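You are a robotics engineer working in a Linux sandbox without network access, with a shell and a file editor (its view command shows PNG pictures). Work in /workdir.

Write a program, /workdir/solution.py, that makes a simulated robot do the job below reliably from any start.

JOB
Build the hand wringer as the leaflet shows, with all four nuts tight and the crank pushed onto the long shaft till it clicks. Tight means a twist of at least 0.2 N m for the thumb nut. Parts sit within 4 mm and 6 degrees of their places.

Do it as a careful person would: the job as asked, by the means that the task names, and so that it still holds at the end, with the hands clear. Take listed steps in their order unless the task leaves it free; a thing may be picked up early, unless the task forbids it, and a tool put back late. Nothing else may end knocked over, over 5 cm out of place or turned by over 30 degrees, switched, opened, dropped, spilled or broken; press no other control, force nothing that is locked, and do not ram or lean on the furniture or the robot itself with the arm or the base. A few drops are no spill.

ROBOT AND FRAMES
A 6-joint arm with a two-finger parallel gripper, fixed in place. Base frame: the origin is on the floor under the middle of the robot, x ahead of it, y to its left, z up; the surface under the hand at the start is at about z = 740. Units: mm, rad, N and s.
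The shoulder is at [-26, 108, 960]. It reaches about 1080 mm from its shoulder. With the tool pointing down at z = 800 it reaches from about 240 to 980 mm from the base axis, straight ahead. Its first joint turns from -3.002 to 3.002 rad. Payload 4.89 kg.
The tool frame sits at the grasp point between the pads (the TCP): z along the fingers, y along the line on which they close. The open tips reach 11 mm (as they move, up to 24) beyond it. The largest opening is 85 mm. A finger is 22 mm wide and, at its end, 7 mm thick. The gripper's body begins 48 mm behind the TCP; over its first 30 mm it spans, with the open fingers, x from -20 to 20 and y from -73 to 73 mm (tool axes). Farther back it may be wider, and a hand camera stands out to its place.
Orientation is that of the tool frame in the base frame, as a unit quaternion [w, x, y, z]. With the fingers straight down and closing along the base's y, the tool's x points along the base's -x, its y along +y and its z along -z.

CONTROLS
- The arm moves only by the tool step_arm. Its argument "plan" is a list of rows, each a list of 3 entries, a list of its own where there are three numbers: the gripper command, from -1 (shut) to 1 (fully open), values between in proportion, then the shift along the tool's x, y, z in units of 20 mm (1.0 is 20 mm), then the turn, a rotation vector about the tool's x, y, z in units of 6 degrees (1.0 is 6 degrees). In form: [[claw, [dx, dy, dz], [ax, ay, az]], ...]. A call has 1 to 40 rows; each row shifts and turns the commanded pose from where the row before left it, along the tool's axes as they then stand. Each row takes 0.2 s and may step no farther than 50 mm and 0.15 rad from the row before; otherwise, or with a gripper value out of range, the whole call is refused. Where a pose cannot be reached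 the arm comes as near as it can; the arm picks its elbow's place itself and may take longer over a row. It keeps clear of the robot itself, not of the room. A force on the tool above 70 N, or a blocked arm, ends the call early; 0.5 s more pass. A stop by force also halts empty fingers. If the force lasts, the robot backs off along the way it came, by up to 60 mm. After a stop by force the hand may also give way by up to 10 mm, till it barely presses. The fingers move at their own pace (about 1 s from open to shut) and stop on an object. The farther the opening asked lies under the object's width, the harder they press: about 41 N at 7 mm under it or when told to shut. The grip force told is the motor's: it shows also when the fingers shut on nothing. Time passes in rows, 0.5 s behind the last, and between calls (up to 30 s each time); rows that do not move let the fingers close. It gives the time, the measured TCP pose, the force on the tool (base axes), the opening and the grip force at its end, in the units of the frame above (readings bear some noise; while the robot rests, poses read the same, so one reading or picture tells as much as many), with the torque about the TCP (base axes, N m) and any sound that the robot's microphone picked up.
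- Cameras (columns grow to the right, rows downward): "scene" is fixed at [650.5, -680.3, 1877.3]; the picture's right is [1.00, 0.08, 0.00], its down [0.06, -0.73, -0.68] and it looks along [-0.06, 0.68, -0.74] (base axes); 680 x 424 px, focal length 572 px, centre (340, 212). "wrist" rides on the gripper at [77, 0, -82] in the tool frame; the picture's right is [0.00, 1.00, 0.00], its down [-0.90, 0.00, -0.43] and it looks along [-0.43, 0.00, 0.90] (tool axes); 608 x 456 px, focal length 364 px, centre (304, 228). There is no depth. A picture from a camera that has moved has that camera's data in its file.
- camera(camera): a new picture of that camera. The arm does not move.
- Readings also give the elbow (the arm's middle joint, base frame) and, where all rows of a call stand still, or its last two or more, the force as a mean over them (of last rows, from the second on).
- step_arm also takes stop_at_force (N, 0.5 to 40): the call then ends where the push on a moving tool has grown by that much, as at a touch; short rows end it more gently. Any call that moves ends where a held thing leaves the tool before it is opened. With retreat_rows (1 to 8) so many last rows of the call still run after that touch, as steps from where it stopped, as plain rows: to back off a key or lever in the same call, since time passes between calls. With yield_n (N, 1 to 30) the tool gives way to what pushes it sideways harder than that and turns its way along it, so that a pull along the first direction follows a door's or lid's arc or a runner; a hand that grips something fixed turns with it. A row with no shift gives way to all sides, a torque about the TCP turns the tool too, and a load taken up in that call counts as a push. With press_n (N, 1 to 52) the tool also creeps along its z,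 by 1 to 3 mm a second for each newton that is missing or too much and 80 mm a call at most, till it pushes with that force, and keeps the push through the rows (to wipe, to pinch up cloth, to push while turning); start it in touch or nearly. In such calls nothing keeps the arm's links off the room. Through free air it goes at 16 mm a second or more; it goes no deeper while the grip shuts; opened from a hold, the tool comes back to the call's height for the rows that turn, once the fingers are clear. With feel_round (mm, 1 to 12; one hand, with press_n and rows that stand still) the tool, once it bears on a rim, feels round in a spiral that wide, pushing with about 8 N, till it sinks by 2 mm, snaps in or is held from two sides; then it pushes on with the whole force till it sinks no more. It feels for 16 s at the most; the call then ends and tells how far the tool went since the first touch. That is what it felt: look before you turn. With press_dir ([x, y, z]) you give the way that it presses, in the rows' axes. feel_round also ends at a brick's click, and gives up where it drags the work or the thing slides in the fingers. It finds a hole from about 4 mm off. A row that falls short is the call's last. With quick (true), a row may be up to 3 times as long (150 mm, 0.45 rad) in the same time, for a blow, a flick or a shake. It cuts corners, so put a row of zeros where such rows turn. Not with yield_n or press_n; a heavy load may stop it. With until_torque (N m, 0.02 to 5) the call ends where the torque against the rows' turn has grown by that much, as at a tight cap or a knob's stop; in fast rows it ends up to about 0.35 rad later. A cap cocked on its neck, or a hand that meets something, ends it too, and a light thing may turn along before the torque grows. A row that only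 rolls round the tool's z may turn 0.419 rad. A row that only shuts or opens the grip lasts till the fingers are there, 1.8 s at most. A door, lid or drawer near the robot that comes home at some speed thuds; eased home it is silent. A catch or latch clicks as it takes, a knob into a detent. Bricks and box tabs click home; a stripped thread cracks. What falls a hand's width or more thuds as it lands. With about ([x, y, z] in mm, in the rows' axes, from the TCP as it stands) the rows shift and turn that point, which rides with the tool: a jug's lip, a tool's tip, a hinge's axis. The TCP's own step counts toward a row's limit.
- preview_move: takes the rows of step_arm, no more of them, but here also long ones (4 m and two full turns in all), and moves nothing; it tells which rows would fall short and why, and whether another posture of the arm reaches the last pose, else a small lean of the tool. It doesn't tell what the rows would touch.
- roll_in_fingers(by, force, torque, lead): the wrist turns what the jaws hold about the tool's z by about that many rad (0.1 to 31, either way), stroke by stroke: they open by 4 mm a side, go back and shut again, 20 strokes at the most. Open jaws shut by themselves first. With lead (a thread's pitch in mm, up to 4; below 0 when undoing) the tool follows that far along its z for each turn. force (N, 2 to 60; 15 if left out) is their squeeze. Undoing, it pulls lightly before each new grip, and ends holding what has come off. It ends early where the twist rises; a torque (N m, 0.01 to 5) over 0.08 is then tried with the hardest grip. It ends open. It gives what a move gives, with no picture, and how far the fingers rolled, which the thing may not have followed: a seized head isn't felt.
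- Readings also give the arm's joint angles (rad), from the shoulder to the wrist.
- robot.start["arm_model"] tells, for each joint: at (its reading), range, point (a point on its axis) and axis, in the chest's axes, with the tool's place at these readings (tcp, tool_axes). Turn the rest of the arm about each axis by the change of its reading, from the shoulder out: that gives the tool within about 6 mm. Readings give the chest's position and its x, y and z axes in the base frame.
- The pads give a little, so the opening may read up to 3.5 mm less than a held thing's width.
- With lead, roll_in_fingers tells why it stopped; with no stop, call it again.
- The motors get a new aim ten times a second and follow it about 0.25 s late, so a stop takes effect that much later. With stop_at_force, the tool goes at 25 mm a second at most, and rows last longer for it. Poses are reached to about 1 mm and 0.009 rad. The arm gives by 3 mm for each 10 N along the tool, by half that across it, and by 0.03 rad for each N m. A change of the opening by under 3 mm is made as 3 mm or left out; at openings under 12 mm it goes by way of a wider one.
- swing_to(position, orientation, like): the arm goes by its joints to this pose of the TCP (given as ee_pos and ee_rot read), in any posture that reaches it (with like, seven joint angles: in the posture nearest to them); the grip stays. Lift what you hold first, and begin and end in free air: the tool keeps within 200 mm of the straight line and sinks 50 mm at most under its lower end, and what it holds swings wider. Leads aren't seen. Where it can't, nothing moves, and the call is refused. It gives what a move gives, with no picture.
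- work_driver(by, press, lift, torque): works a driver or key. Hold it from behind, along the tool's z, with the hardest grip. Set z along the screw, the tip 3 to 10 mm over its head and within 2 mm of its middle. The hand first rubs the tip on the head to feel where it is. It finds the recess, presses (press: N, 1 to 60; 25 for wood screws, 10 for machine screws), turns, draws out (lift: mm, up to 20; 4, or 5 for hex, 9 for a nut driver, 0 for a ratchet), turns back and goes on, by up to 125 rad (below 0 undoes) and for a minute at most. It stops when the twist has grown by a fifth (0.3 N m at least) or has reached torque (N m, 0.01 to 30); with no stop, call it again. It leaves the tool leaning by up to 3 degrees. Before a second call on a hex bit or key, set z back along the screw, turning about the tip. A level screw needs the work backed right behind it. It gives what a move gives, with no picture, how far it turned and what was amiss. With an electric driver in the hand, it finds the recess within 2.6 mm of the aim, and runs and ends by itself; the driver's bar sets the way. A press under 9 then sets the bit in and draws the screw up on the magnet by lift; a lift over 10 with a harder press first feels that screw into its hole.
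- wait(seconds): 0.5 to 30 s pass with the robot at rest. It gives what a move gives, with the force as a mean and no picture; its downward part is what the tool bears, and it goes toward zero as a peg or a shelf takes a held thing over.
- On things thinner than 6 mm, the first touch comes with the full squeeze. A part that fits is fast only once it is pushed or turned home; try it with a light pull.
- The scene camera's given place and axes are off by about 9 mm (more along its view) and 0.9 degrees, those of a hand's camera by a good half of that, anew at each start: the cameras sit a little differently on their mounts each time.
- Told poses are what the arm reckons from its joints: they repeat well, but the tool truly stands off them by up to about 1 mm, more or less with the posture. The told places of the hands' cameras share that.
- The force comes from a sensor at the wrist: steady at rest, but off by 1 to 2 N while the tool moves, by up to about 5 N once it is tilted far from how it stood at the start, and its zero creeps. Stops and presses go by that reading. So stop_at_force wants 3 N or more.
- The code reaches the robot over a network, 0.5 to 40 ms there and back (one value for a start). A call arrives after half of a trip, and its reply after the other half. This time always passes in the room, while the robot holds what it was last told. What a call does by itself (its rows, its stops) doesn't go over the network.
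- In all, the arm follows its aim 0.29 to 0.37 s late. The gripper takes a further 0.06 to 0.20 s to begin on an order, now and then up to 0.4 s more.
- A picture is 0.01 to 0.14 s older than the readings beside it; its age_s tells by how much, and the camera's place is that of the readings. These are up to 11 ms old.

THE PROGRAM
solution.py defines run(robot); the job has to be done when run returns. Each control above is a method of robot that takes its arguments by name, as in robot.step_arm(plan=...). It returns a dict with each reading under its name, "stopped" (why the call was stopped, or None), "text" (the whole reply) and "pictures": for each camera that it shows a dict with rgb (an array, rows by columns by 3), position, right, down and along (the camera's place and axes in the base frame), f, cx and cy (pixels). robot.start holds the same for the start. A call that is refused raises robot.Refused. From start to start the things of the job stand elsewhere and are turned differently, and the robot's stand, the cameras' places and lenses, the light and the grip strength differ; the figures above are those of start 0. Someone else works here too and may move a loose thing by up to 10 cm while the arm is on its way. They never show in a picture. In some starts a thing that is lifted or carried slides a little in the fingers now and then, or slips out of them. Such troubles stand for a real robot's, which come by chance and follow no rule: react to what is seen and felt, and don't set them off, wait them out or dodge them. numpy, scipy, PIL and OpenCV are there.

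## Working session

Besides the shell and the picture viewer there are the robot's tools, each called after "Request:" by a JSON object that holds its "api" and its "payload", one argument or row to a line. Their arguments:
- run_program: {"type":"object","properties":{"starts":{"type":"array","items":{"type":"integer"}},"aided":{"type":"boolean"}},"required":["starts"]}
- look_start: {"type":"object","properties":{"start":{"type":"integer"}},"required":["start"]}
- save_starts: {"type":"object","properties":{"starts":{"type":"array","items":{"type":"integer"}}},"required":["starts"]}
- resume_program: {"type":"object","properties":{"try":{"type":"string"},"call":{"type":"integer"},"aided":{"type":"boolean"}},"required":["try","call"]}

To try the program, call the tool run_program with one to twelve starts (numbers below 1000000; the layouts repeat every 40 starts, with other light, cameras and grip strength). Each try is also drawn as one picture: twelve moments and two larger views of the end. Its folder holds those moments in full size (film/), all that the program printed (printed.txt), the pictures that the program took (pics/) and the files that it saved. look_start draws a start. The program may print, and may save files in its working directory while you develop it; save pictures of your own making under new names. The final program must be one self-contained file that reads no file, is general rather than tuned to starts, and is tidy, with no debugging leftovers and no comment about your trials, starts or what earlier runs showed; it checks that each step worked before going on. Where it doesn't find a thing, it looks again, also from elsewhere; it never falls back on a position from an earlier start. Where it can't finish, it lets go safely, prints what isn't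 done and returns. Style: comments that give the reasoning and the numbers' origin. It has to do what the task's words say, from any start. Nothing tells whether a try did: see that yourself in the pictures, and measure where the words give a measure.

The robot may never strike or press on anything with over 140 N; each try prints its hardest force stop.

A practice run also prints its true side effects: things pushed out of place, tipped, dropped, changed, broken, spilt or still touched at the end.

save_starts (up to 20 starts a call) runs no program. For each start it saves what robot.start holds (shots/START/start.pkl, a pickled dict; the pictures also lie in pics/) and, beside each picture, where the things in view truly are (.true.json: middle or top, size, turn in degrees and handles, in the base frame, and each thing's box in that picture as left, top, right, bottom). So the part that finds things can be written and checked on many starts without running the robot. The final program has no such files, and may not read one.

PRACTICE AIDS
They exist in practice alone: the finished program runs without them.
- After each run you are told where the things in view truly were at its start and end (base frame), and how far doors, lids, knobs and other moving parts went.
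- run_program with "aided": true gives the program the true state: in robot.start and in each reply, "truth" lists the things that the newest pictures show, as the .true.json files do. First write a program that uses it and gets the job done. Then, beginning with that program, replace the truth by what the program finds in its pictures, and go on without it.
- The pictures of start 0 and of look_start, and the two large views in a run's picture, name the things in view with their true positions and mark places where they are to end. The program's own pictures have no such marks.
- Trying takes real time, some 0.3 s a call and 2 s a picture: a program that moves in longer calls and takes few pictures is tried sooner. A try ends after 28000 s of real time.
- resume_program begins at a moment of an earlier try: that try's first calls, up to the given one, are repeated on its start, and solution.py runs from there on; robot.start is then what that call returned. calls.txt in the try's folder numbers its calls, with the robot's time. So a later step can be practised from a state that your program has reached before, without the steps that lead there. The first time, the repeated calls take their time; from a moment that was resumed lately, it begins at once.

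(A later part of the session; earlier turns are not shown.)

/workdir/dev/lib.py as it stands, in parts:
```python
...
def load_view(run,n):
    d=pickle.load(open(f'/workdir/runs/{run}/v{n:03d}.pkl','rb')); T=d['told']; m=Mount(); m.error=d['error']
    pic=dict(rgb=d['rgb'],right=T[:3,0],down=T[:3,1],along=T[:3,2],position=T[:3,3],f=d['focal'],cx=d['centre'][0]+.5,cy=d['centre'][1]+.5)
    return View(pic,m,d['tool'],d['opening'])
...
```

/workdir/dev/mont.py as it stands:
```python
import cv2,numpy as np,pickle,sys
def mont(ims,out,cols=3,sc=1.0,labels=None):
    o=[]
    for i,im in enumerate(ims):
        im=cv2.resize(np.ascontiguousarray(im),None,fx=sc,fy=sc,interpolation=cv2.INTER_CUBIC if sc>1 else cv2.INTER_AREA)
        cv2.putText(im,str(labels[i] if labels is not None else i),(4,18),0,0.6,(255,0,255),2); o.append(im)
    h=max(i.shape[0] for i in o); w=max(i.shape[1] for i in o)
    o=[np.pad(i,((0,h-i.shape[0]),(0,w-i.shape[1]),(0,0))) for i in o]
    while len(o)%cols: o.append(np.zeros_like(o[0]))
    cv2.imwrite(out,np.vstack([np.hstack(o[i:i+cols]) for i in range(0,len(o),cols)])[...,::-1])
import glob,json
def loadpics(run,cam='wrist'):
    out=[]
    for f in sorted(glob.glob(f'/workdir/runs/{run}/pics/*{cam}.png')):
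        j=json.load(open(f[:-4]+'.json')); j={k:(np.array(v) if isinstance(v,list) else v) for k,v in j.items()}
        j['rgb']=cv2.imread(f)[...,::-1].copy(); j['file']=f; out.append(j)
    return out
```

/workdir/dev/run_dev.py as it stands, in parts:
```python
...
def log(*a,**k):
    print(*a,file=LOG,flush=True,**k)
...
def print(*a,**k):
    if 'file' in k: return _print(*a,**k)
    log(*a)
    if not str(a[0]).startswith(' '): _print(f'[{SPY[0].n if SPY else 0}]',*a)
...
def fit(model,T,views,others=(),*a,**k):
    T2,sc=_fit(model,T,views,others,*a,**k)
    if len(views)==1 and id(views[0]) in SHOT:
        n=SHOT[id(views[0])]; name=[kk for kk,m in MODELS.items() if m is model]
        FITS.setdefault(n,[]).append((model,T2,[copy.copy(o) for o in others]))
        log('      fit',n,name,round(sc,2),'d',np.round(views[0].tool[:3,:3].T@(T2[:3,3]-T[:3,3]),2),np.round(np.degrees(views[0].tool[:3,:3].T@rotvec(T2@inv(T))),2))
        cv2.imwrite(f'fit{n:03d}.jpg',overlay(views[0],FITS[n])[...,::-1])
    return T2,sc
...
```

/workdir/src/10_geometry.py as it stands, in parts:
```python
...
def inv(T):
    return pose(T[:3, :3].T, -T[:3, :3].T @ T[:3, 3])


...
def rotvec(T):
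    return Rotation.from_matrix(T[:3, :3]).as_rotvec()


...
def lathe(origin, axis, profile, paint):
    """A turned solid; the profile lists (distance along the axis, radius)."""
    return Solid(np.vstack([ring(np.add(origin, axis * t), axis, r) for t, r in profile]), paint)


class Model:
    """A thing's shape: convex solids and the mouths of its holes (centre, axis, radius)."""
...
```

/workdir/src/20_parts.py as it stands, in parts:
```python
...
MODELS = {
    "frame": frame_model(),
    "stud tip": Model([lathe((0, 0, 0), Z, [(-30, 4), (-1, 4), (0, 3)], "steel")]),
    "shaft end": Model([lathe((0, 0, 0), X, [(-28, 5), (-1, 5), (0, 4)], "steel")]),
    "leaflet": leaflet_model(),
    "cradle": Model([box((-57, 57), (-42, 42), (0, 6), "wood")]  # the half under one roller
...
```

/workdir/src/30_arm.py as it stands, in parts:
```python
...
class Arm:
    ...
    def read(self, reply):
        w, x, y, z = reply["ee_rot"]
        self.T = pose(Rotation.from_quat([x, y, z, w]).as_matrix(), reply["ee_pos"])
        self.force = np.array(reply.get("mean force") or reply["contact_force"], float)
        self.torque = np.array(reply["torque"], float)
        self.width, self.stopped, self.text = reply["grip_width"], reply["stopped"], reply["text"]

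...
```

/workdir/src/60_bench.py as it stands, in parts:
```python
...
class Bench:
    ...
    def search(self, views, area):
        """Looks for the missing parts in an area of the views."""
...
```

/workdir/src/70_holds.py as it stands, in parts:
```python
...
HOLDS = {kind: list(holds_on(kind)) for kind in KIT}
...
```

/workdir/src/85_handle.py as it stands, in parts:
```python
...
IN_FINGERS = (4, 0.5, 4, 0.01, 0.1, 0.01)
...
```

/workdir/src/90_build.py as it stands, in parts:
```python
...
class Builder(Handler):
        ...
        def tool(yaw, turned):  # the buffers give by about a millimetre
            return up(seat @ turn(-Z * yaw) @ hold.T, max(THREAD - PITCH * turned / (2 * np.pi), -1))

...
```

View /workdir/view/a.png

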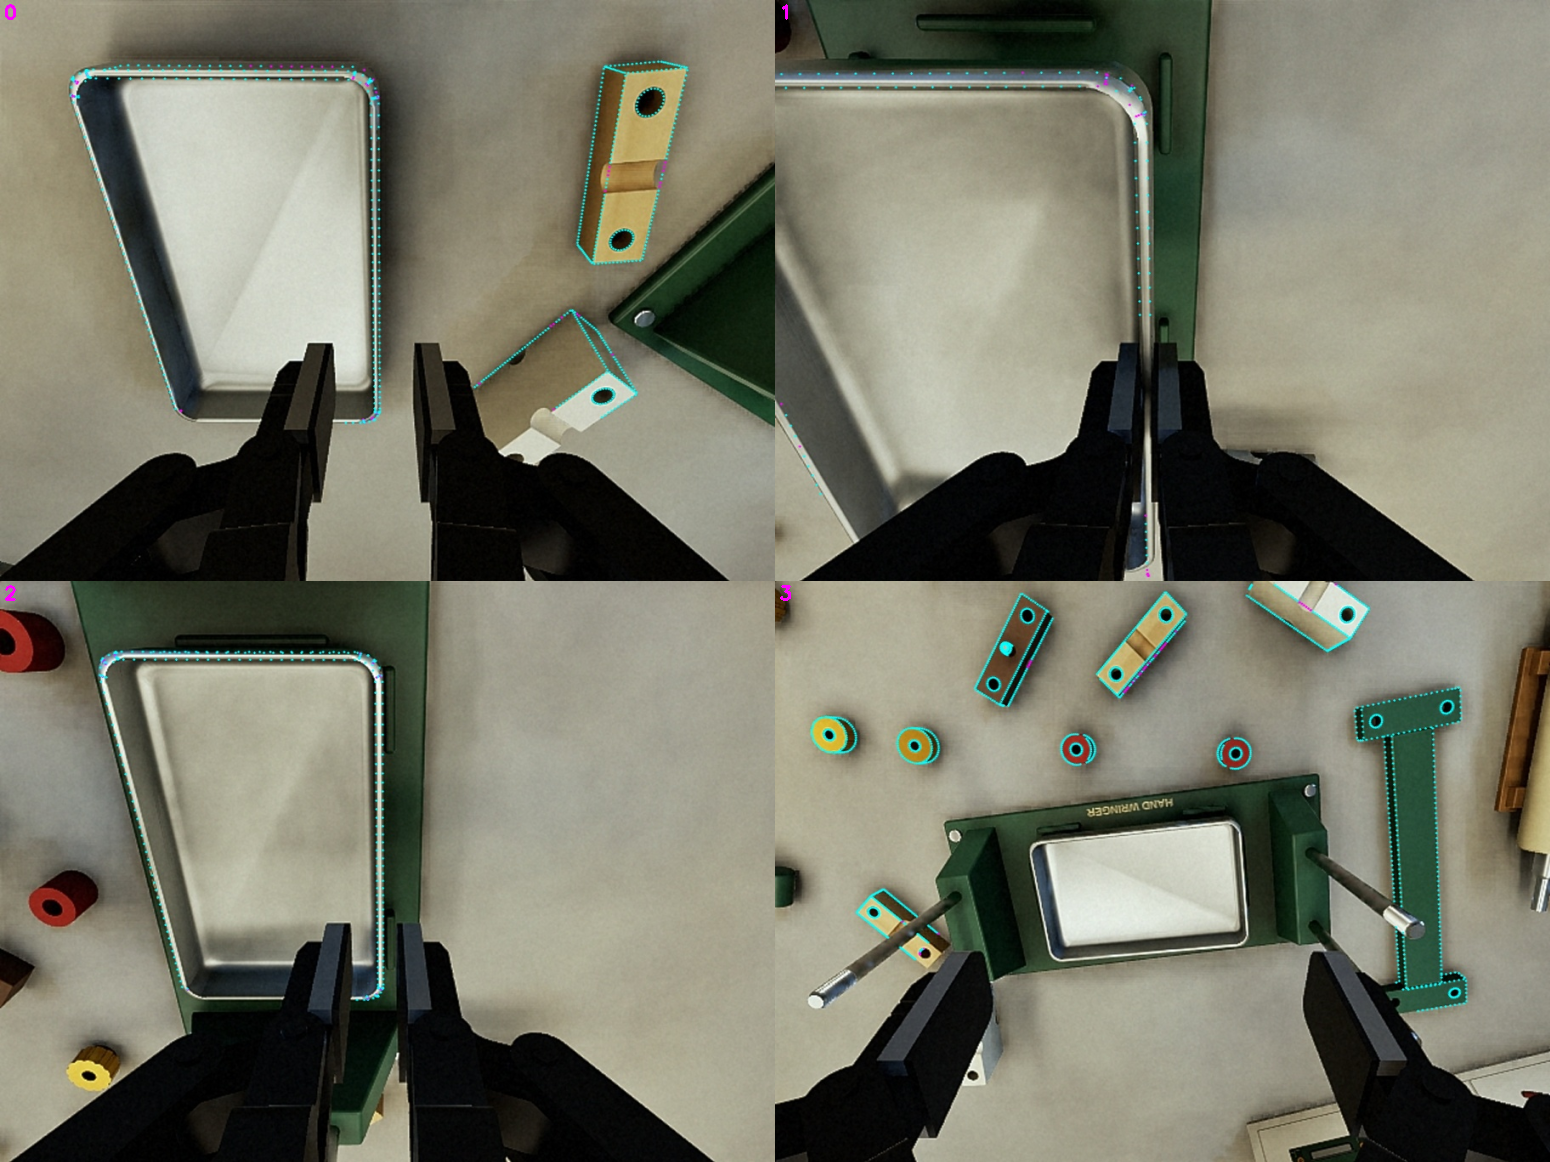

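```bash
cd /workdir && awk '/===== crank/,0' runs/022_start7/log.txt | cut -c1-200 | head -48; grep -h "^   crank" runs/022_start7/log.txt
```

```text
===== crank
  TAKE crank [287.  20.  11.] lean -6 across [0. 0. 1.] cost 0.1
#1975 t4400 step 36  [ 458.6 -654.5  843.5] F [0.4 0.4 0.4] M [-0.08  0.05  0.07] w 33.1 0.1  err [0.2 0.1 0.1] [ 0.1 -0.2  0.2]
#1976 camera 62
      fit 62 ['crank'] 0.8 d [-0.76 -0.44  0.08] [ 0.01 -0.    0.09]
#1977 t4402 step 5  [ 461.2 -658.1  798.9] F [0.6 0.5 0.3] M [-0.1   0.08  0.06] w 33.1 0.2  err [-0.1 -0.1 -0.1] [ 0.1 -0.3  0.4]
#1978 t4404 step 10 {'stop_at_force': 8} [ 462.3 -659.2  782.9] F [1.  0.7 1.2] M [-0.11  0.02  0.07] w 33.1 0.0 stopped in row 7: F err [-0.2 -0.1 -0. ] [-0.1  0.   0.2]
#1979 t4406 step 7  [ 456.4 -653.8  857.4] F [0.5 0.8 0.4] M [-0.13  0.08  0.04] w 33.1 0.1  err [-0.   0.1 -0. ] [-0.  -0.1  0. ]
take failed crank
  TAKE crank [287.  21.  11.] lean -6 across [0. 0. 1.] cost 0.1
#1980 t4408 step 6  [ 457.8 -655.2  843.5] F [0.4 0.6 0.6] M [-0.13  0.04  0.06] w 33.1 0.0  err [-0.  -0.3 -0.2] [-0.1 -0.1  0.2]
#1981 camera 63
      fit 63 ['crank'] 0.79 d [-0.22 -0.77  0.02] [0.01 0.   0.09]
#1982 t4410 step 5  [ 461.4 -658.5  798.5] F [0.5 0.8 0.6] M [-0.21  0.04  0.06] w 33.1 0.1  err [ 0.4  0.1 -0.4] [-0.1 -0.1  0.3]
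#1983 t4412 step 10 {'stop_at_force': 8} [ 462.5 -659.7  782.5] F [0.4 0.7 0.3] M [-0.14  0.05  0.03] w 33.1 0.0 stopped in row 7: F err [0.2 0.1 0. ] [ 0.  -0.   0.3]
#1984 t4414 step 7  [ 456.6 -654.7  857.4] F [0.4 0.6 0.4] M [-0.13  0.03  0.04] w 33.1 0.1  err [ 0.  -0.1  0.2] [-0.1 -0.1 -0. ]
take failed crank
  TAKE crank [288.  21.  11.] lean -6 across [0. 0. 1.] cost 0.1
#1985 t4416 step 6  [ 457.9 -655.7  843.2] F [0.4 0.6 1. ] M [-0.13  0.02  0.06] w 33.1 0.0  err [ 0.4 -0.2 -0.4] [-0.  -0.  -0.1]
#1986 camera 64
      fit 64 ['crank'] 0.8 d [ 0.16  0.16 -0.02] [-0.02 -0.   -0.14]
#1987 t4417 step 5  [ 460.5 -657.9  799. ] F [0.6 0.4 0.5] M [-0.1   0.07  0.05] w 33.1 0.1  err [-0.4  0.5 -0. ] [-0.1  0.   0.2]
#1988 t4420 step 10 {'stop_at_force': 8} [ 463.6 -660.6  768.6] F [0.4 0.9 0.5] M [-0.15  0.03  0.06] w 33.1 0.0  err [ 0.3 -0.1 -0.5] [-0.1  0.   0.2]
#1989 t4422 step 1  [ 463.6 -660.6  768.7] F [0.4 1.  0.6] M [-0.23  0.08  0.04] w 22.0 29.7  err [ 0.3 -0.1 -0.3] [-0.   0.   0.2]
#1990 t4423 step 3  [ 463.6 -660.6  768.7] F [0.4 1.  0.6] M [-0.15  0.02  0.06] w 22.0 29.5  err [ 0.2 -0.  -0.3] [-0.   0.   0.2]
#1991 t4425 step 8  [ 463.6 -660.3  804.3] F [ 0.4  0.6 -1. ] M [-0.1  -0.02  0.06] w 22.0 29.9  err [0.3 0.2 0.1] [ 0.  -0.   0.2]
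#1992 t4429 step 17  [ 510.8 -577.7  843.3] F [-0.3  1.1 -1.9] M [-0.24 -0.14 -0.05] w 22.0 29.4  err [ 0.1 -0.2 -0.1] [ 0.   0.2 -0.3]
#1993 camera 65
      fit 65 ['crank'] 0.77 d [-0.2  -0.52 -0.46] [-0.37 -1.   -0.26]
      fit 65 ['shaft end'] 0.75 d [ 0.64 -0.68 -0.18] [0. 0. 0.]
#1994 t4430 step 3  [ 510.9 -577.6  843. ] F [-0.3  1.  -2. ] M [-0.25 -0.14 -0.05] w 22.0 29.2  err [ 0.4  0.3 -0.3] [0.2 0.2 0.2]
#1995 t4432 step 7 {'stop_at_force': 10} [ 526.1 -562.2  843.2] F [-0.4  1.1 -1.9] M [-0.24 -0.17 -0.01] w 22.0 29.4  err [ 0.   0.2 -0.1] [0.2 0.2 0.2]
#1996 t4435 step 9 {'stop_at_force': 7} [ 531.2 -557.2  843. ] F [-0.2  0.5 -2.3] M [-0.22 -0.12 -0.03] w 22.0 29.3  err [ 0.2  0.3 -0.3] [0.2 0.2 0.2]
   down to 16.2 16 [-0.16  0.46 -2.27]
#1997 t4437 step 7 {'stop_at_force': 7} [ 535.2 -553.8  842.5] F [-0.4  0.8 -1.8] M [-0.19 -0.18  0.03] w 22.0 29.6  err [ 0.6  0.2 -0.8] [0.2 0.2 0.2]
   down to 10.9 12 [-0.41  0.84 -1.75]
#1998 t4441 step 32 {'stop_at_force': 10} [ 543.7 -544.9  843. ] F [-1.3 -0.2 -1.3] M [-0.19 -0.13  0.  ] w 22.0 29.3 heard: snap | stopped in row 18: F err [-0.   0.  -0.2] [ 0.   0.3 -0.2]
#1999 t4442 step 3  [ 543.8 -545.   842.9] F [-3.  -1.6 -1.6] M [-0.32 -0.08 -0.15] w 22.0 30.0  err [-0.7 -0.9 -0.4] [-0.1  0.  -0.2]
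#2000 t4444 step 3  [ 543.7 -544.9  842.9] F [-1.3 -1.8 -1.5] M [-0.32 -0.11 -0.17] w 22.0 29.6  err [ 0.  -0.  -0.4] [-0.1 -0.1 -0.1]
#2001 t4445 step 1  [ 544.5 -545.1  842.9] F [-0.6 -0.  -1. ] M [-0.23 -0.09 -0.02] w 32.0 0.0  err [ 0.6 -0.3 -0.3] [-0.1 -0.1 -0. ]
#2002 t4446 step 2  [ 544.4 -545.1  843. ] F [-0.3  0.8 -0.8] M [-0.23 -0.15  0.01] w 32.0 0.2  err [ 0.4 -0.2 -0.2] [-0.1 -0.1 -0. ]
#2003 t4448 step 6  [ 516.1 -523.9  871.7] F [-0.2  0.8 -1.2] M [-0.22 -0.14  0.01] w 32.0 0.0  err [ 0.4  0.2 -0.2] [-0.1 -0.1 -0.1]
#2004 t4454 step 30  [ 522.8 -576.9 1027.9] F [0.8 0.4 0.7] M [-0.11  0.07  0.08] w 32.0 0.1  err [ 0.  -0.2 -0.1] [ 0.1 -0.2  0.2]
#2005 camera 66
      fit 66 ['crank'] 0.76 d [-0.37 -0.47  0.36] [-0.72 -0.06 -0.08]
      fit 66 ['crank'] 0.47 d [ 0.18 -0.52 -0.3 ] [ 4.94 -1.74  0.86]
      fit 66 ['crank'] 0.49 d [ 0.34 -0.45 -0.52] [-6.35  2.38 -1.6 ]
      fit 66 ['crank'] 0.4 d [-0.59 -0.39  0.04] [ 4.11 -2.51  0.39]
   crank [ 0.5 -0.3 -0.4] [-0.7  0.3 -0. ] 0.76
```

```bash
cd /workdir && cat > dev/replay.py <<'E'
from lib import *
import re
def inhand(pattern):
    for f in sorted(glob.glob(f'/workdir/runs/{pattern}*/log.txt')):
        run=f.split('/')[-2]; L=open(f).read().split('\n'); kind=None
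        for i,l in enumerate(L):
            m=re.match(r'  TAKE ([a-z ]+) \[.*lean (-?\d+) across \[(.*)\] cost ([\d.]+)',l)
            if m: kind=m[1]; cams=0; lean=int(m[2]); ac=np.array([float(x) for x in m[3].split()]); cost=float(m[4])
            m=re.search(r'camera (\d+)',l)
            if m and kind:
                cams+=1
                if cams==2 and f"['{kind}']" in L[i+1]:
                    hs=[h for _,h in HOLDS[kind] if round(np.degrees(h.lean))==lean and np.allclose(h.across,ac) and abs(h.cost-cost)<0.006]
                    v=load_view(run,int(m[1]))
                    if v.opening<hs[0].width+3: yield run,kind,v,hs
E
cat > dev/t18.py <<'E'
from replay import *
data=[d for d in inhand('022') if d[1]=='buffer']
def tryit(m,name):
    ds=[];ss=[]
    for run,k,v,hs in data:
        T0=v.tool@inv(hs[0].T); T,s=fit(m,T0,[v],(),3.0,IN_FINGERS,hs[0].T); ds.append(v.tool[:3,:3].T@(T[:3,3]-T0[:3,3])); ss.append(s)
    print(name,np.mean(ds,0),np.std(ds,0),round(np.mean(ss),3))
for r,bev,hr,h in [(11,0,4.3,20),(11,0,4.0,20),(10.8,0,4.3,20),(10.7,0,4.3,20),(10.7,0,4.1,20),(11,0.6,4.3,20),(11,1,4.3,20),(10.8,0,4.3,19.5),(11,0,4.5,20),(10.7,0,4.5,20)]:
    prof=[(0,r),(h,r)] if not bev else [(0,r-bev),(bev,r),(h-bev,r),(h,r-bev)]
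    tryit(Model([lathe((0,0,0),Z,prof,'red')],[((0,0,h),Z,hr),((0,0,0),-Z,hr)]),(r,bev,hr,h))
print()
for run,k,v,hs in inhand('022'):
    if k not in ('pan','drive roller','top bar'): continue
    for h in hs:
        T0=v.tool@inv(h.T); m=MODELS[k]; o=[]
        for reach,fr in ((1.5,(1,0.5,1,0.01,0.015,0.01)),(3,IN_FINGERS)):
            T,s=fit(m,T0,[v],(),reach,fr,h.T); o.append(f'{v.tool[:3,:3].T@(T[:3,3]-T0[:3,3])} {np.degrees(v.tool[:3,:3].T@rotvec(T@inv(T0)))} {s:.2f}')
        if s>0.5: print(run,k,*o,sep=' | ')
E
cd dev && python t18.py
```

```text
(11, 0, 4.3, 20) [-2.6   0.09  2.29] [0.7  0.63 1.16] 0.799
(11, 0, 4.0, 20) [-2.29  0.09  1.75] [0.81 0.62 1.23] 0.763
(10.8, 0, 4.3, 20) [-1.89  0.11  1.4 ] [0.68 0.64 1.16] 0.804
(10.7, 0, 4.3, 20) [-1.53  0.13  0.95] [0.67 0.64 1.15] 0.806
(10.7, 0, 4.1, 20) [-1.23  0.13  0.44] [0.73 0.64 1.18] 0.796
(11, 0.6, 4.3, 20) [-1.35  0.12  0.61] [0.63 0.64 1.18] 0.787
(11, 1, 4.3, 20) [-0.3   0.16 -1.  ] [0.59 0.65 1.09] 0.755
(10.8, 0, 4.3, 19.5) [-1.24  0.12  0.37] [0.65 0.63 1.11] 0.802
(11, 0, 4.5, 20) [-2.92  0.08  2.84] [0.68 0.62 1.13] 0.802
(10.7, 0, 4.5, 20) [-1.87  0.1   1.53] [0.64 0.62 1.1 ] 0.8

022_start1 | pan | [0.16 0.67 1.2 ] [-0.34  0.25  0.02] 0.74 | [0.21 0.45 1.58] [0.02 0.38 0.04] 0.75
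022_start1 | drive roller | [2.36 0.2  0.7 ] [-0.05  0.6   0.16] 0.74 | [2.55 0.18 1.01] [-0.05  0.95  0.19] 0.74
022_start1 | top bar | [-0.55  0.38 -1.08] [ 0.01 -0.38 -0.14] 0.80 | [-0.64  0.39 -2.09] [-0.01 -0.84 -0.15] 0.81
022_start2 | pan | [-0.52 -0.12  2.42] [ 0.8  -0.03  0.04] 0.77 | [-0.7   0.33  3.41] [ 0.06 -0.52 -0.06] 0.74
022_start2 | drive roller | [-0.13  0.18 -0.17] [-0.02  0.31 -0.17] 0.74 | [-0.14  0.18 -0.17] [-0.02  0.36 -0.17] 0.74
022_start2 | top bar | [-0.2  -0.25  0.77] [0.06 0.21 0.12] 0.74 | [-0.58 -0.05  2.45] [0.05 1.12 0.04] 0.75
022_start3 | pan | [ 0.25 -0.07 -0.01] [ 0.14  0.79 -0.16] 0.64 | [ 0.65 -0.11 -0.67] [ 0.28  1.02 -0.31] 0.62
022_start3 | pan | [-0.9  -0.21  0.72] [-0.   -0.76 -0.19] 0.75 | [-2.39 -0.31  3.06] [-0.01 -4.   -0.28] 0.75
022_start7 | pan | [-0.46 -0.84  1.12] [ 0.52  0.38 -0.07] 0.75 | [1.36 0.05 4.56] [ 0.01  1.32 -0.89] 0.70
022_start7 | drive roller | [-0.31 -0.69  1.41] [ 0.14 -0.29 -0.15] 0.75 | [ 0.48 -0.03 -1.79] [ 0.06 -3.56 -0.66] 0.71
022_start7 | top bar | [-0.84 -0.96  0.46] [ 0.27 -0.21 -0.03] 0.81 | [-0.9  -0.6   0.06] [ 0.18 -0.43 -0.2 ] 0.80
```

```bash
cd /workdir && wc -l src/* dev/*.py && cat build.sh && cat src/00_head* src/10_geometry* src/20_parts*
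```

```text
    24 src/00_head.py
   190 src/10_geometry.py
   150 src/20_parts.py
   208 src/30_arm.py
   189 src/40_vision.py
   240 src/45_finding.py
   113 src/50_plan.py
   186 src/60_bench.py
   116 src/70_holds.py
   134 src/80_choose.py
   116 src/85_handle.py
   293 src/90_build.py
     6 src/99_run.py
    45 dev/ba0.py
    69 dev/base.py
     9 dev/exp1.py
    15 dev/exp2.py
    32 dev/exp3.py
    44 dev/exp4.py
    30 dev/exp5.py
    29 dev/exp6.py
    22 dev/exp7.py
     7 dev/full.py
    32 dev/holes.py
    15 dev/inhand.py
    72 dev/lib.py
    17 dev/mont.py
    12 dev/montage.py
    15 dev/replay.py
    88 dev/run_dev.py
     9 dev/stat.py
     9 dev/stat2.py
     2 dev/surv.py
    35 dev/survey_run.py
    35 dev/t1.py
     6 dev/t10.py
    22 dev/t11.py
    14 dev/t12.py
    14 dev/t13.py
    13 dev/t14.py
    21 dev/t15.py
     4 dev/t16.py
    10 dev/t17.py
    18 dev/t18.py
     6 dev/t2.py
    23 dev/t3.py
    13 dev/t4.py
    28 dev/t5.py
    16 dev/t6.py
    17 dev/t7.py
    42 dev/t8.py
    67 dev/t9.py
    27 dev/tri.py
  2969 total
#!/bin/bash
cd /workdir; python - "$@" <<'PY'
import glob,sys
parts=[open(f).read().strip('\n') for f in sorted(glob.glob('src/*.py'))+sys.argv[1:]]
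open('solution.py','w').write('\n\n\n'.join(parts)+'\n')
PY
python -m py_compile solution.py && wc -l solution.py
"""Builds the hand wringer in the order of its leaflet.

The hand camera surveys the table and calibrates its own mount on the holes of the parts. Every
part is found by fitting a model of it to the pictures, looked at again just before it is taken,
measured in the fingers, put in its place with guarded moves and checked there. A model of the
arm and of all things on the table keeps every move clear.

Units are mm, rad and N. A pose is a 4 x 4 matrix, in the base frame unless said otherwise.
"""
import copy
import itertools
from functools import cached_property, lru_cache

import cv2
import numpy as np
from scipy.optimize import least_squares
from scipy.spatial import ConvexHull, cKDTree
from scipy.spatial.transform import Rotation

TABLE_Z = 740.0  # as the task gives it; the calibration refines it


class Trouble(Exception):
    """A step did not go as planned. The caller may look again and retry."""
# --------------------------------------------------------------------------------------------
# Geometry
# --------------------------------------------------------------------------------------------

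X, Y, Z = np.eye(3)
rad = np.radians


def unit(v):
    return v / np.maximum(np.linalg.norm(v, axis=-1, keepdims=True), 1e-12)


def pose(rotation, position):
    T = np.eye(4)
    T[:3, :3], T[:3, 3] = rotation, position
    return T


def shift(offset):
    return pose(np.eye(3), offset)


def turn(rotation_vector):
    return pose(cv2.Rodrigues(np.array(rotation_vector, float))[0], (0, 0, 0))


def flat(x, y, z, yaw):
    return shift((x, y, z)) @ turn(Z * yaw)


def inv(T):
    return pose(T[:3, :3].T, -T[:3, :3].T @ T[:3, 3])


def carry(T, points):
    return np.asarray(points, float) @ T[:3, :3].T + T[:3, 3]


def rotvec(T):
    return Rotation.from_matrix(T[:3, :3]).as_rotvec()


def yaw_of(T):
    return np.arctan2(T[1, 0], T[0, 0])


def gap(A, B):
    """Distance and angle between two poses."""
    return np.linalg.norm(A[:3, 3] - B[:3, 3]), np.linalg.norm(rotvec(inv(A) @ B))


def twist(A, B):
    """The shift and the turn from A to B, in base axes."""
    return np.r_[B[:3, 3] - A[:3, 3], rotvec(B @ inv(A))]


def blend(A, B, t):
    rotation = A @ turn(rotvec(inv(A) @ B) * t)
    return pose(rotation[:3, :3], A[:3, 3] + t * (B[:3, 3] - A[:3, 3]))


def grid(*axes):
    """All combinations of the values, one to a row."""
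    return np.stack(np.meshgrid(*axes, indexing="ij"), -1).reshape(-1, len(axes)).astype(float)


def spaced(a, b, spacing):
    """Points from a to b, both included, no farther apart than spacing."""
    a, b = np.asarray(a, float), np.asarray(b, float)
    return np.linspace(a, b, max(2, int(np.ceil(np.linalg.norm(b - a) / spacing)) + 1))


def ring(centre, axis, radius, count=24):
    u = unit(np.cross(axis, X if abs(axis[0]) < 0.9 else Y))
    angles = np.linspace(0, 2 * np.pi, count, endpoint=False)[:, None]
    return np.asarray(centre) + radius * (np.cos(angles) * u + np.sin(angles) * np.cross(axis, u))


class Solid:
    """The convex hull of some points, in one paint."""

    def __init__(self, points, paint):
        self.points, self.paint = np.asarray(points, float), paint
        self.hull = ConvexHull(self.points)
        _, first, self.face_of = np.unique(np.round(self.hull.equations, 4) + 0.0, axis=0,
                                           return_index=True, return_inverse=True)
        self.planes = self.hull.equations[first]
        self.centre = self.points.mean(0)
        self.radius = np.linalg.norm(self.points - self.centre, axis=1).max()

    def edges(self):
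        """Yields both ends of each edge and the normals of the two faces that meet in it."""
        faces = self.face_of.ravel()
        for i, (corners, neighbours) in enumerate(zip(self.hull.simplices, self.hull.neighbors)):
            for k, j in enumerate(neighbours):
                if j > i and faces[i] != faces[j]:
                    a, b = self.points[np.delete(corners, k)]
                    yield a, b, self.planes[faces[i], :3], self.planes[faces[j], :3]

    def skin(self, spacing):
        """Points that cover the surface, with their normals."""
        found = []
        for corners, plane in zip(self.points[self.hull.simplices], self.hull.equations):
            opposite = np.linalg.norm(np.roll(corners, 1, 0) - np.roll(corners, 2, 0), axis=1)
            apex, b, c = np.roll(corners, -opposite.argmin(), 0)
            rows = int(opposite.max() / (0.7 * spacing)) + 2
            for t in np.linspace(0, 1, rows):
                row = spaced(apex + t * (b - apex), apex + t * (c - apex), 0.7 * spacing)
                found.append(np.c_[row, np.tile(plane[:3], (len(row), 1))])
        found = np.vstack(found)
        cells = np.c_[np.floor(found[:, :3] / spacing + 0.37), np.round(found[:, 3:])]
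        found = found[np.unique(cells, axis=0, return_index=True)[1]]
        return found[:, :3], found[:, 3:]

    def depth(self, points):
        """How far inside the points lie (below 0: outside)."""
        return -(points @ self.planes[:, :3].T + self.planes[:, 3]).max(1)

    def hides(self, points, eye):
        """Which of the points the solid hides from the eye. Its own skin (0.3 mm) does not."""
        hidden = np.zeros(len(points), bool)
        sight = eye - points
        aside = np.linalg.norm(np.cross(self.centre - points, unit(sight)), axis=1)
        near = aside < self.radius
        outside = points[near] @ self.planes[:, :3].T + self.planes[:, 3] + 0.3
        rate = sight[near] @ self.planes[:, :3].T + 1e-9
        crossing = -outside / rate
        enter = np.where(rate < 0, crossing, 0).max(1, initial=0)
        hidden[near] = enter < np.where(rate > 0, crossing, 1).min(1, initial=1)
        return hidden


def box(xs, ys, zs, paint):
    return Solid(grid(xs, ys, zs), paint)


def lathe(origin, axis, profile, paint):
    """A turned solid; the profile lists (distance along the axis, radius)."""
    return Solid(np.vstack([ring(np.add(origin, axis * t), axis, r) for t, r in profile]), paint)


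class Model:
    """A thing's shape: convex solids and the mouths of its holes (centre, axis, radius)."""

    def __init__(self, solids, holes=()):
        self.solids = solids
        self.holes = [(np.array(centre, float), axis, radius) for centre, axis, radius in holes]
        self.corners = np.vstack([solid.points for solid in solids])
        self.middle = (self.corners.min(0) + self.corners.max(0)) / 2
        self.size = np.linalg.norm(self.corners - self.middle, axis=1).max()

    def outermost(self, points):
        return ~np.any([solid.depth(points) > 0.2 for solid in self.solids], axis=0)

    @cached_property
    def skin(self):
        """Surface points about 3 mm apart, their normals and their paints."""
        skins = [solid.skin(3.0) for solid in self.solids]
        points, normals = (np.vstack(column) for column in zip(*skins))
        paints = np.concatenate([[s.paint] * len(p) for s, (p, _) in zip(self.solids, skins)])
        keep = self.outermost(points + 0.5 * normals)
        return points[keep], normals[keep], paints[keep]

    @cached_property
    def edges(self):
        """Samples along all edges: place, direction, both face normals, weight, paint."""
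        spacing = np.clip(self.size / 25, 1.5, 4.0)
        rows, paints = [], []

        def add(a, b, first, second, weight, paint):
            length = np.linalg.norm(b - a)
            count = max(1, round(length / spacing))
            for t in (np.arange(count) + 0.5) / count:
                rows.append(np.r_[a + t * (b - a), (b - a) / length, first, second,
                                  weight * length / count / spacing])
                paints.append(paint)

        for solid in self.solids:
            for edge in solid.edges():
                add(*edge, 1.0, solid.paint)
        for centre, axis, radius in self.holes:  # the clearest edges there are, so they count more
            mouth = ring(centre, axis, radius)
            for a, b in zip(mouth, np.roll(mouth, 1, 0)):
                add(a, b, axis, unit(centre - (a + b) / 2), 2.0, "hole")
        rows = np.array(rows)
        keep = self.outermost(rows[:, :3] + 0.4 * unit(rows[:, 6:9] + rows[:, 9:12]))
        return (*np.hsplit(rows[keep, :12], 4), rows[keep, 12], np.array(paints)[keep])

    def hides(self, points, eye):
        return np.any([solid.hides(points, eye) for solid in self.solids], axis=0)
# --------------------------------------------------------------------------------------------
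# The kit. All sizes are measured on the parts, by triangulation with the hand camera.
# The frame's own axes: x along it to the right (the crank's side in the leaflet), y to the back,
# z up from the table. Parts have their origin under their middle; rollers and crank on their axis.
# --------------------------------------------------------------------------------------------

STUD_X, STUD_Y, STUD_TOP = 120.0, 26.0, 208.0
SHOULDER = 187.0  # here the stud's thinner thread ends; a hole that is 0.5 mm off catches on it
PLATE_TOP, PEDESTAL_TOP = 8.0, 75.0
HEIGHT = {"lower block": 18.0, "middle block": 44.0, "upper block": 18.0, "buffer": 20.0,
          "top bar": 12.0, "nut": 16.0, "pan": 26.0}
BLOCKS = ("lower block", "middle block", "upper block")
ROLLERS = ("drive roller", "pressure roller")
PIN_HEIGHT = 11.0  # the upper block's pin, which takes the buffer
SHAFT_END = 162.0  # the long shaft's end, from the middle of the drive roller
CRANK_THROW, HUB_LENGTH, CRANK_PLATE = 66.0, 27.0, 6.5
BORE_DEPTH = 20.5  # the crank goes this far onto the shaft
PITCH, THREAD = 1.25, 7.0  # M8; a nut slides down till it is this far over the bar

# The stack on each pedestal. A roller's axis lies in the joint between two blocks.
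LEVEL = {"pan": PLATE_TOP, "lower block": PEDESTAL_TOP}
LEVEL["drive roller"] = LEVEL["middle block"] = PEDESTAL_TOP + HEIGHT["lower block"]
LEVEL["pressure roller"] = LEVEL["upper block"] = LEVEL["middle block"] + HEIGHT["middle block"]
LEVEL["buffer"] = LEVEL["upper block"] + HEIGHT["upper block"]
LEVEL["top bar"] = LEVEL["buffer"] + HEIGHT["buffer"]
LEVEL["nut"] = LEVEL["top bar"] + HEIGHT["top bar"]
LEVEL["crank"] = LEVEL["drive roller"] - 1  # the 10 mm shaft lies at the bottom of a 12 mm bore

# The leaflet is a 420 x 305 mm card that leans back; its 4 x 3 panels are framed in black.
LEAFLET_UP = np.array([0, np.sin(rad(29.5)), np.cos(rad(29.5))])
PANEL_COLUMNS, PANEL_ROWS = np.linspace(-201, 201, 5), np.linspace(8, 272, 4)


def frame_model():
    solids = [box((-148.5, 148.5), (-69, 69), (0, PLATE_TOP), "green")]
    for side in (-1, 1):
        xs = (side * 108.5, side * 131.5)
        solids.append(Solid(np.vstack([grid(xs, (-61.5, 61.5), [PLATE_TOP]),
                                       grid(xs, (-40, 40), [PEDESTAL_TOP])]), "green"))
        solids += [lathe((side * STUD_X, y, 0), Z, [(PEDESTAL_TOP, 4), (STUD_TOP - 1, 4),
                                                    (STUD_TOP, 3)], "steel")
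                   for y in (-STUD_Y, STUD_Y)]
        ribs = (PLATE_TOP, PLATE_TOP + 5)  # they fence the pan in
        solids.append(box((side * 83, side * 87), (-25, 25), ribs, "green"))
        solids += [box((side * 34, side * 66), (y - 2, y + 2), ribs, "green") for y in (-54.5, 54.5)]
    return Model(solids)


def block_model(kind, paint):
    top = HEIGHT[kind]
    solids = [box((-36, 36), (-10, 10), (0, top), paint)]
    if kind == "upper block":
        solids.append(lathe((0, 0, top), Z, [(0, 3.5), (PIN_HEIGHT - 1.5, 3.5), (PIN_HEIGHT, 2.2)],
                            "steel"))
    return Model(solids, [((x, 0, z), axis, 4.5) for x in (-STUD_Y, STUD_Y)
                          for z, axis in ((top, Z), (0, -Z))])


def roller_model(paint, right_end):
    origin = (0, 0, 0)
    return Model([lathe(origin, X, [(-86, 20), (-84, 22), (84, 22), (86, 20)], paint),
                  lathe(origin, X, [(-109, 5.5), (-106, 9), (106, 9), (109, 5.5)], "steel"),
                  lathe(origin, X, [(-135, 4), (-134, 5), (right_end - 1, 5), (right_end, 4)], "steel")])


def bar_model():
    zs = (0, HEIGHT["top bar"])
    return Model([box((-109, 109), (-15.3, 15.3), zs, "green")]
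                 + [box((s * 108, s * 132), (-36, 36), zs, "green") for s in (-1, 1)],
                 [((x, y, zs[1]), Z, 4.5) for x in (-STUD_X, STUD_X) for y in (-STUD_Y, STUD_Y)])


def pan_model():
    """160 x 100 mm over a 2.5 mm bead that runs round the rim; the tub counts as filled."""
    def outline(radius, z):
        return [(x + radius * np.cos(a), y + radius * np.sin(a), z)
                for i, (x, y) in enumerate(((72, 42), (-72, 42), (-72, -42), (72, -42)))
                for a in rad(90 * i + np.array([0, 45, 90]))]

    rim = np.array(outline(6.5, 24.5))
    beads = [Solid(np.vstack([ring(end, unit(b - a), 1.25, 12) for end in (a, b)]), "line")
             for a, b in zip(rim, np.roll(rim, 1, 0))]
    return Model([Solid(outline(5, 0) + outline(6.5, 2) + outline(6.5, 24.5), "steel")] + beads)


def crank_model():
    """As it hangs on the shaft: the bore's mouth at the origin, the hub along x, the arm down."""
    back, handle = HUB_LENGTH, (HUB_LENGTH, 0, -CRANK_THROW)
    return Model([lathe((0, 0, 0), X, [(0, 10.8), (back, 10.8)], "green"),
                  box((back - CRANK_PLATE, back), (-7, 7), (0, -CRANK_THROW - 8.5), "green"),
                  lathe(handle, X, [(0, 7.5), (5, 10.6), (53.5, 10.6), (58.5, 7.5)], "red")],
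                 [((0, 0, 0), -X, 5.2)])


def leaflet_model():
    """The card and the fold behind it; the origin is the middle of its lower edge."""
    top = 305 * LEAFLET_UP
    return Model([Solid([(x, y, z) for x in (-210, 210)
                         for y, z in ((0, 0), (top[1], top[2]), (top[1] + 20, 0))], "card")])


MODELS = {
    "frame": frame_model(),
    "stud tip": Model([lathe((0, 0, 0), Z, [(-30, 4), (-1, 4), (0, 3)], "steel")]),
    "shaft end": Model([lathe((0, 0, 0), X, [(-28, 5), (-1, 5), (0, 4)], "steel")]),
    "leaflet": leaflet_model(),
    "cradle": Model([box((-57, 57), (-42, 42), (0, 6), "wood")]  # the half under one roller
                    + [box((s * 38, s * 54), (-28, 28), (6, 15), "wood") for s in (-1, 1)]),
    "pan": pan_model(),
    "lower block": block_model("lower block", "tan"),
    "middle block": block_model("middle block", "white"),
    "upper block": block_model("upper block", "brown"),
    "drive roller": roller_model("cream", SHAFT_END),
    "pressure roller": roller_model("grey", 135),
    "buffer": Model([lathe((0, 0, 0), Z, [(0, 11), (20, 11)], "red")],
                    [((0, 0, 20), Z, 4.3), ((0, 0, 0), -Z, 4.3)]),
    "top bar": bar_model(),
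    "nut": Model([lathe((0, 0, 0), Z, [(5, 12.7), (16, 12.7)], "brass"),
                  lathe((0, 0, 0), Z, [(0, 8.5), (5, 8.5)], "brass")],
                 [((0, 0, 16), Z, 3.9), ((0, 0, 0), -Z, 3.9)]),
    "crank": crank_model(),
}
KIT = {"pan": 1, "lower block": 2, "drive roller": 1, "middle block": 2, "pressure roller": 1,
       "upper block": 2, "buffer": 2, "top bar": 1, "nut": 4, "crank": 1}

# How the parts that show no holes lie on the table: the rollers in a cradle, the crank on a side.
RESTS = {"drive roller": [shift(Z * 28)], "pressure roller": [shift(Z * 28)], "pan": [np.eye(4)],
         "crank": [shift(Z * 10.8) @ turn(X * angle) for angle in (np.pi / 2, -np.pi / 2)]}


class Thing:
    """One thing on the table, in the fingers or in the wringer."""

    def __init__(self, kind, T):
        self.kind, self.model, self.T = kind, MODELS[kind], T
        self.loose = kind in KIT

    @property
    def middle(self):
        return carry(self.T, self.model.middle)

    def overlaps(self, other):
        """Whether the two would have to be more than 2 mm inside each other."""
        if np.linalg.norm(self.middle - other.middle) > self.model.size + other.model.size:
            return False
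        for a, b in ((self, other), (other, self)):
            points = carry(inv(b.T) @ a.T, np.vstack([a.model.skin[0][::3], a.model.middle]))
            if any(np.any(solid.depth(points) > 2) for solid in b.model.solids):
                return True
        return self.kind == other.kind and np.linalg.norm(self.middle - other.middle) < 15
```

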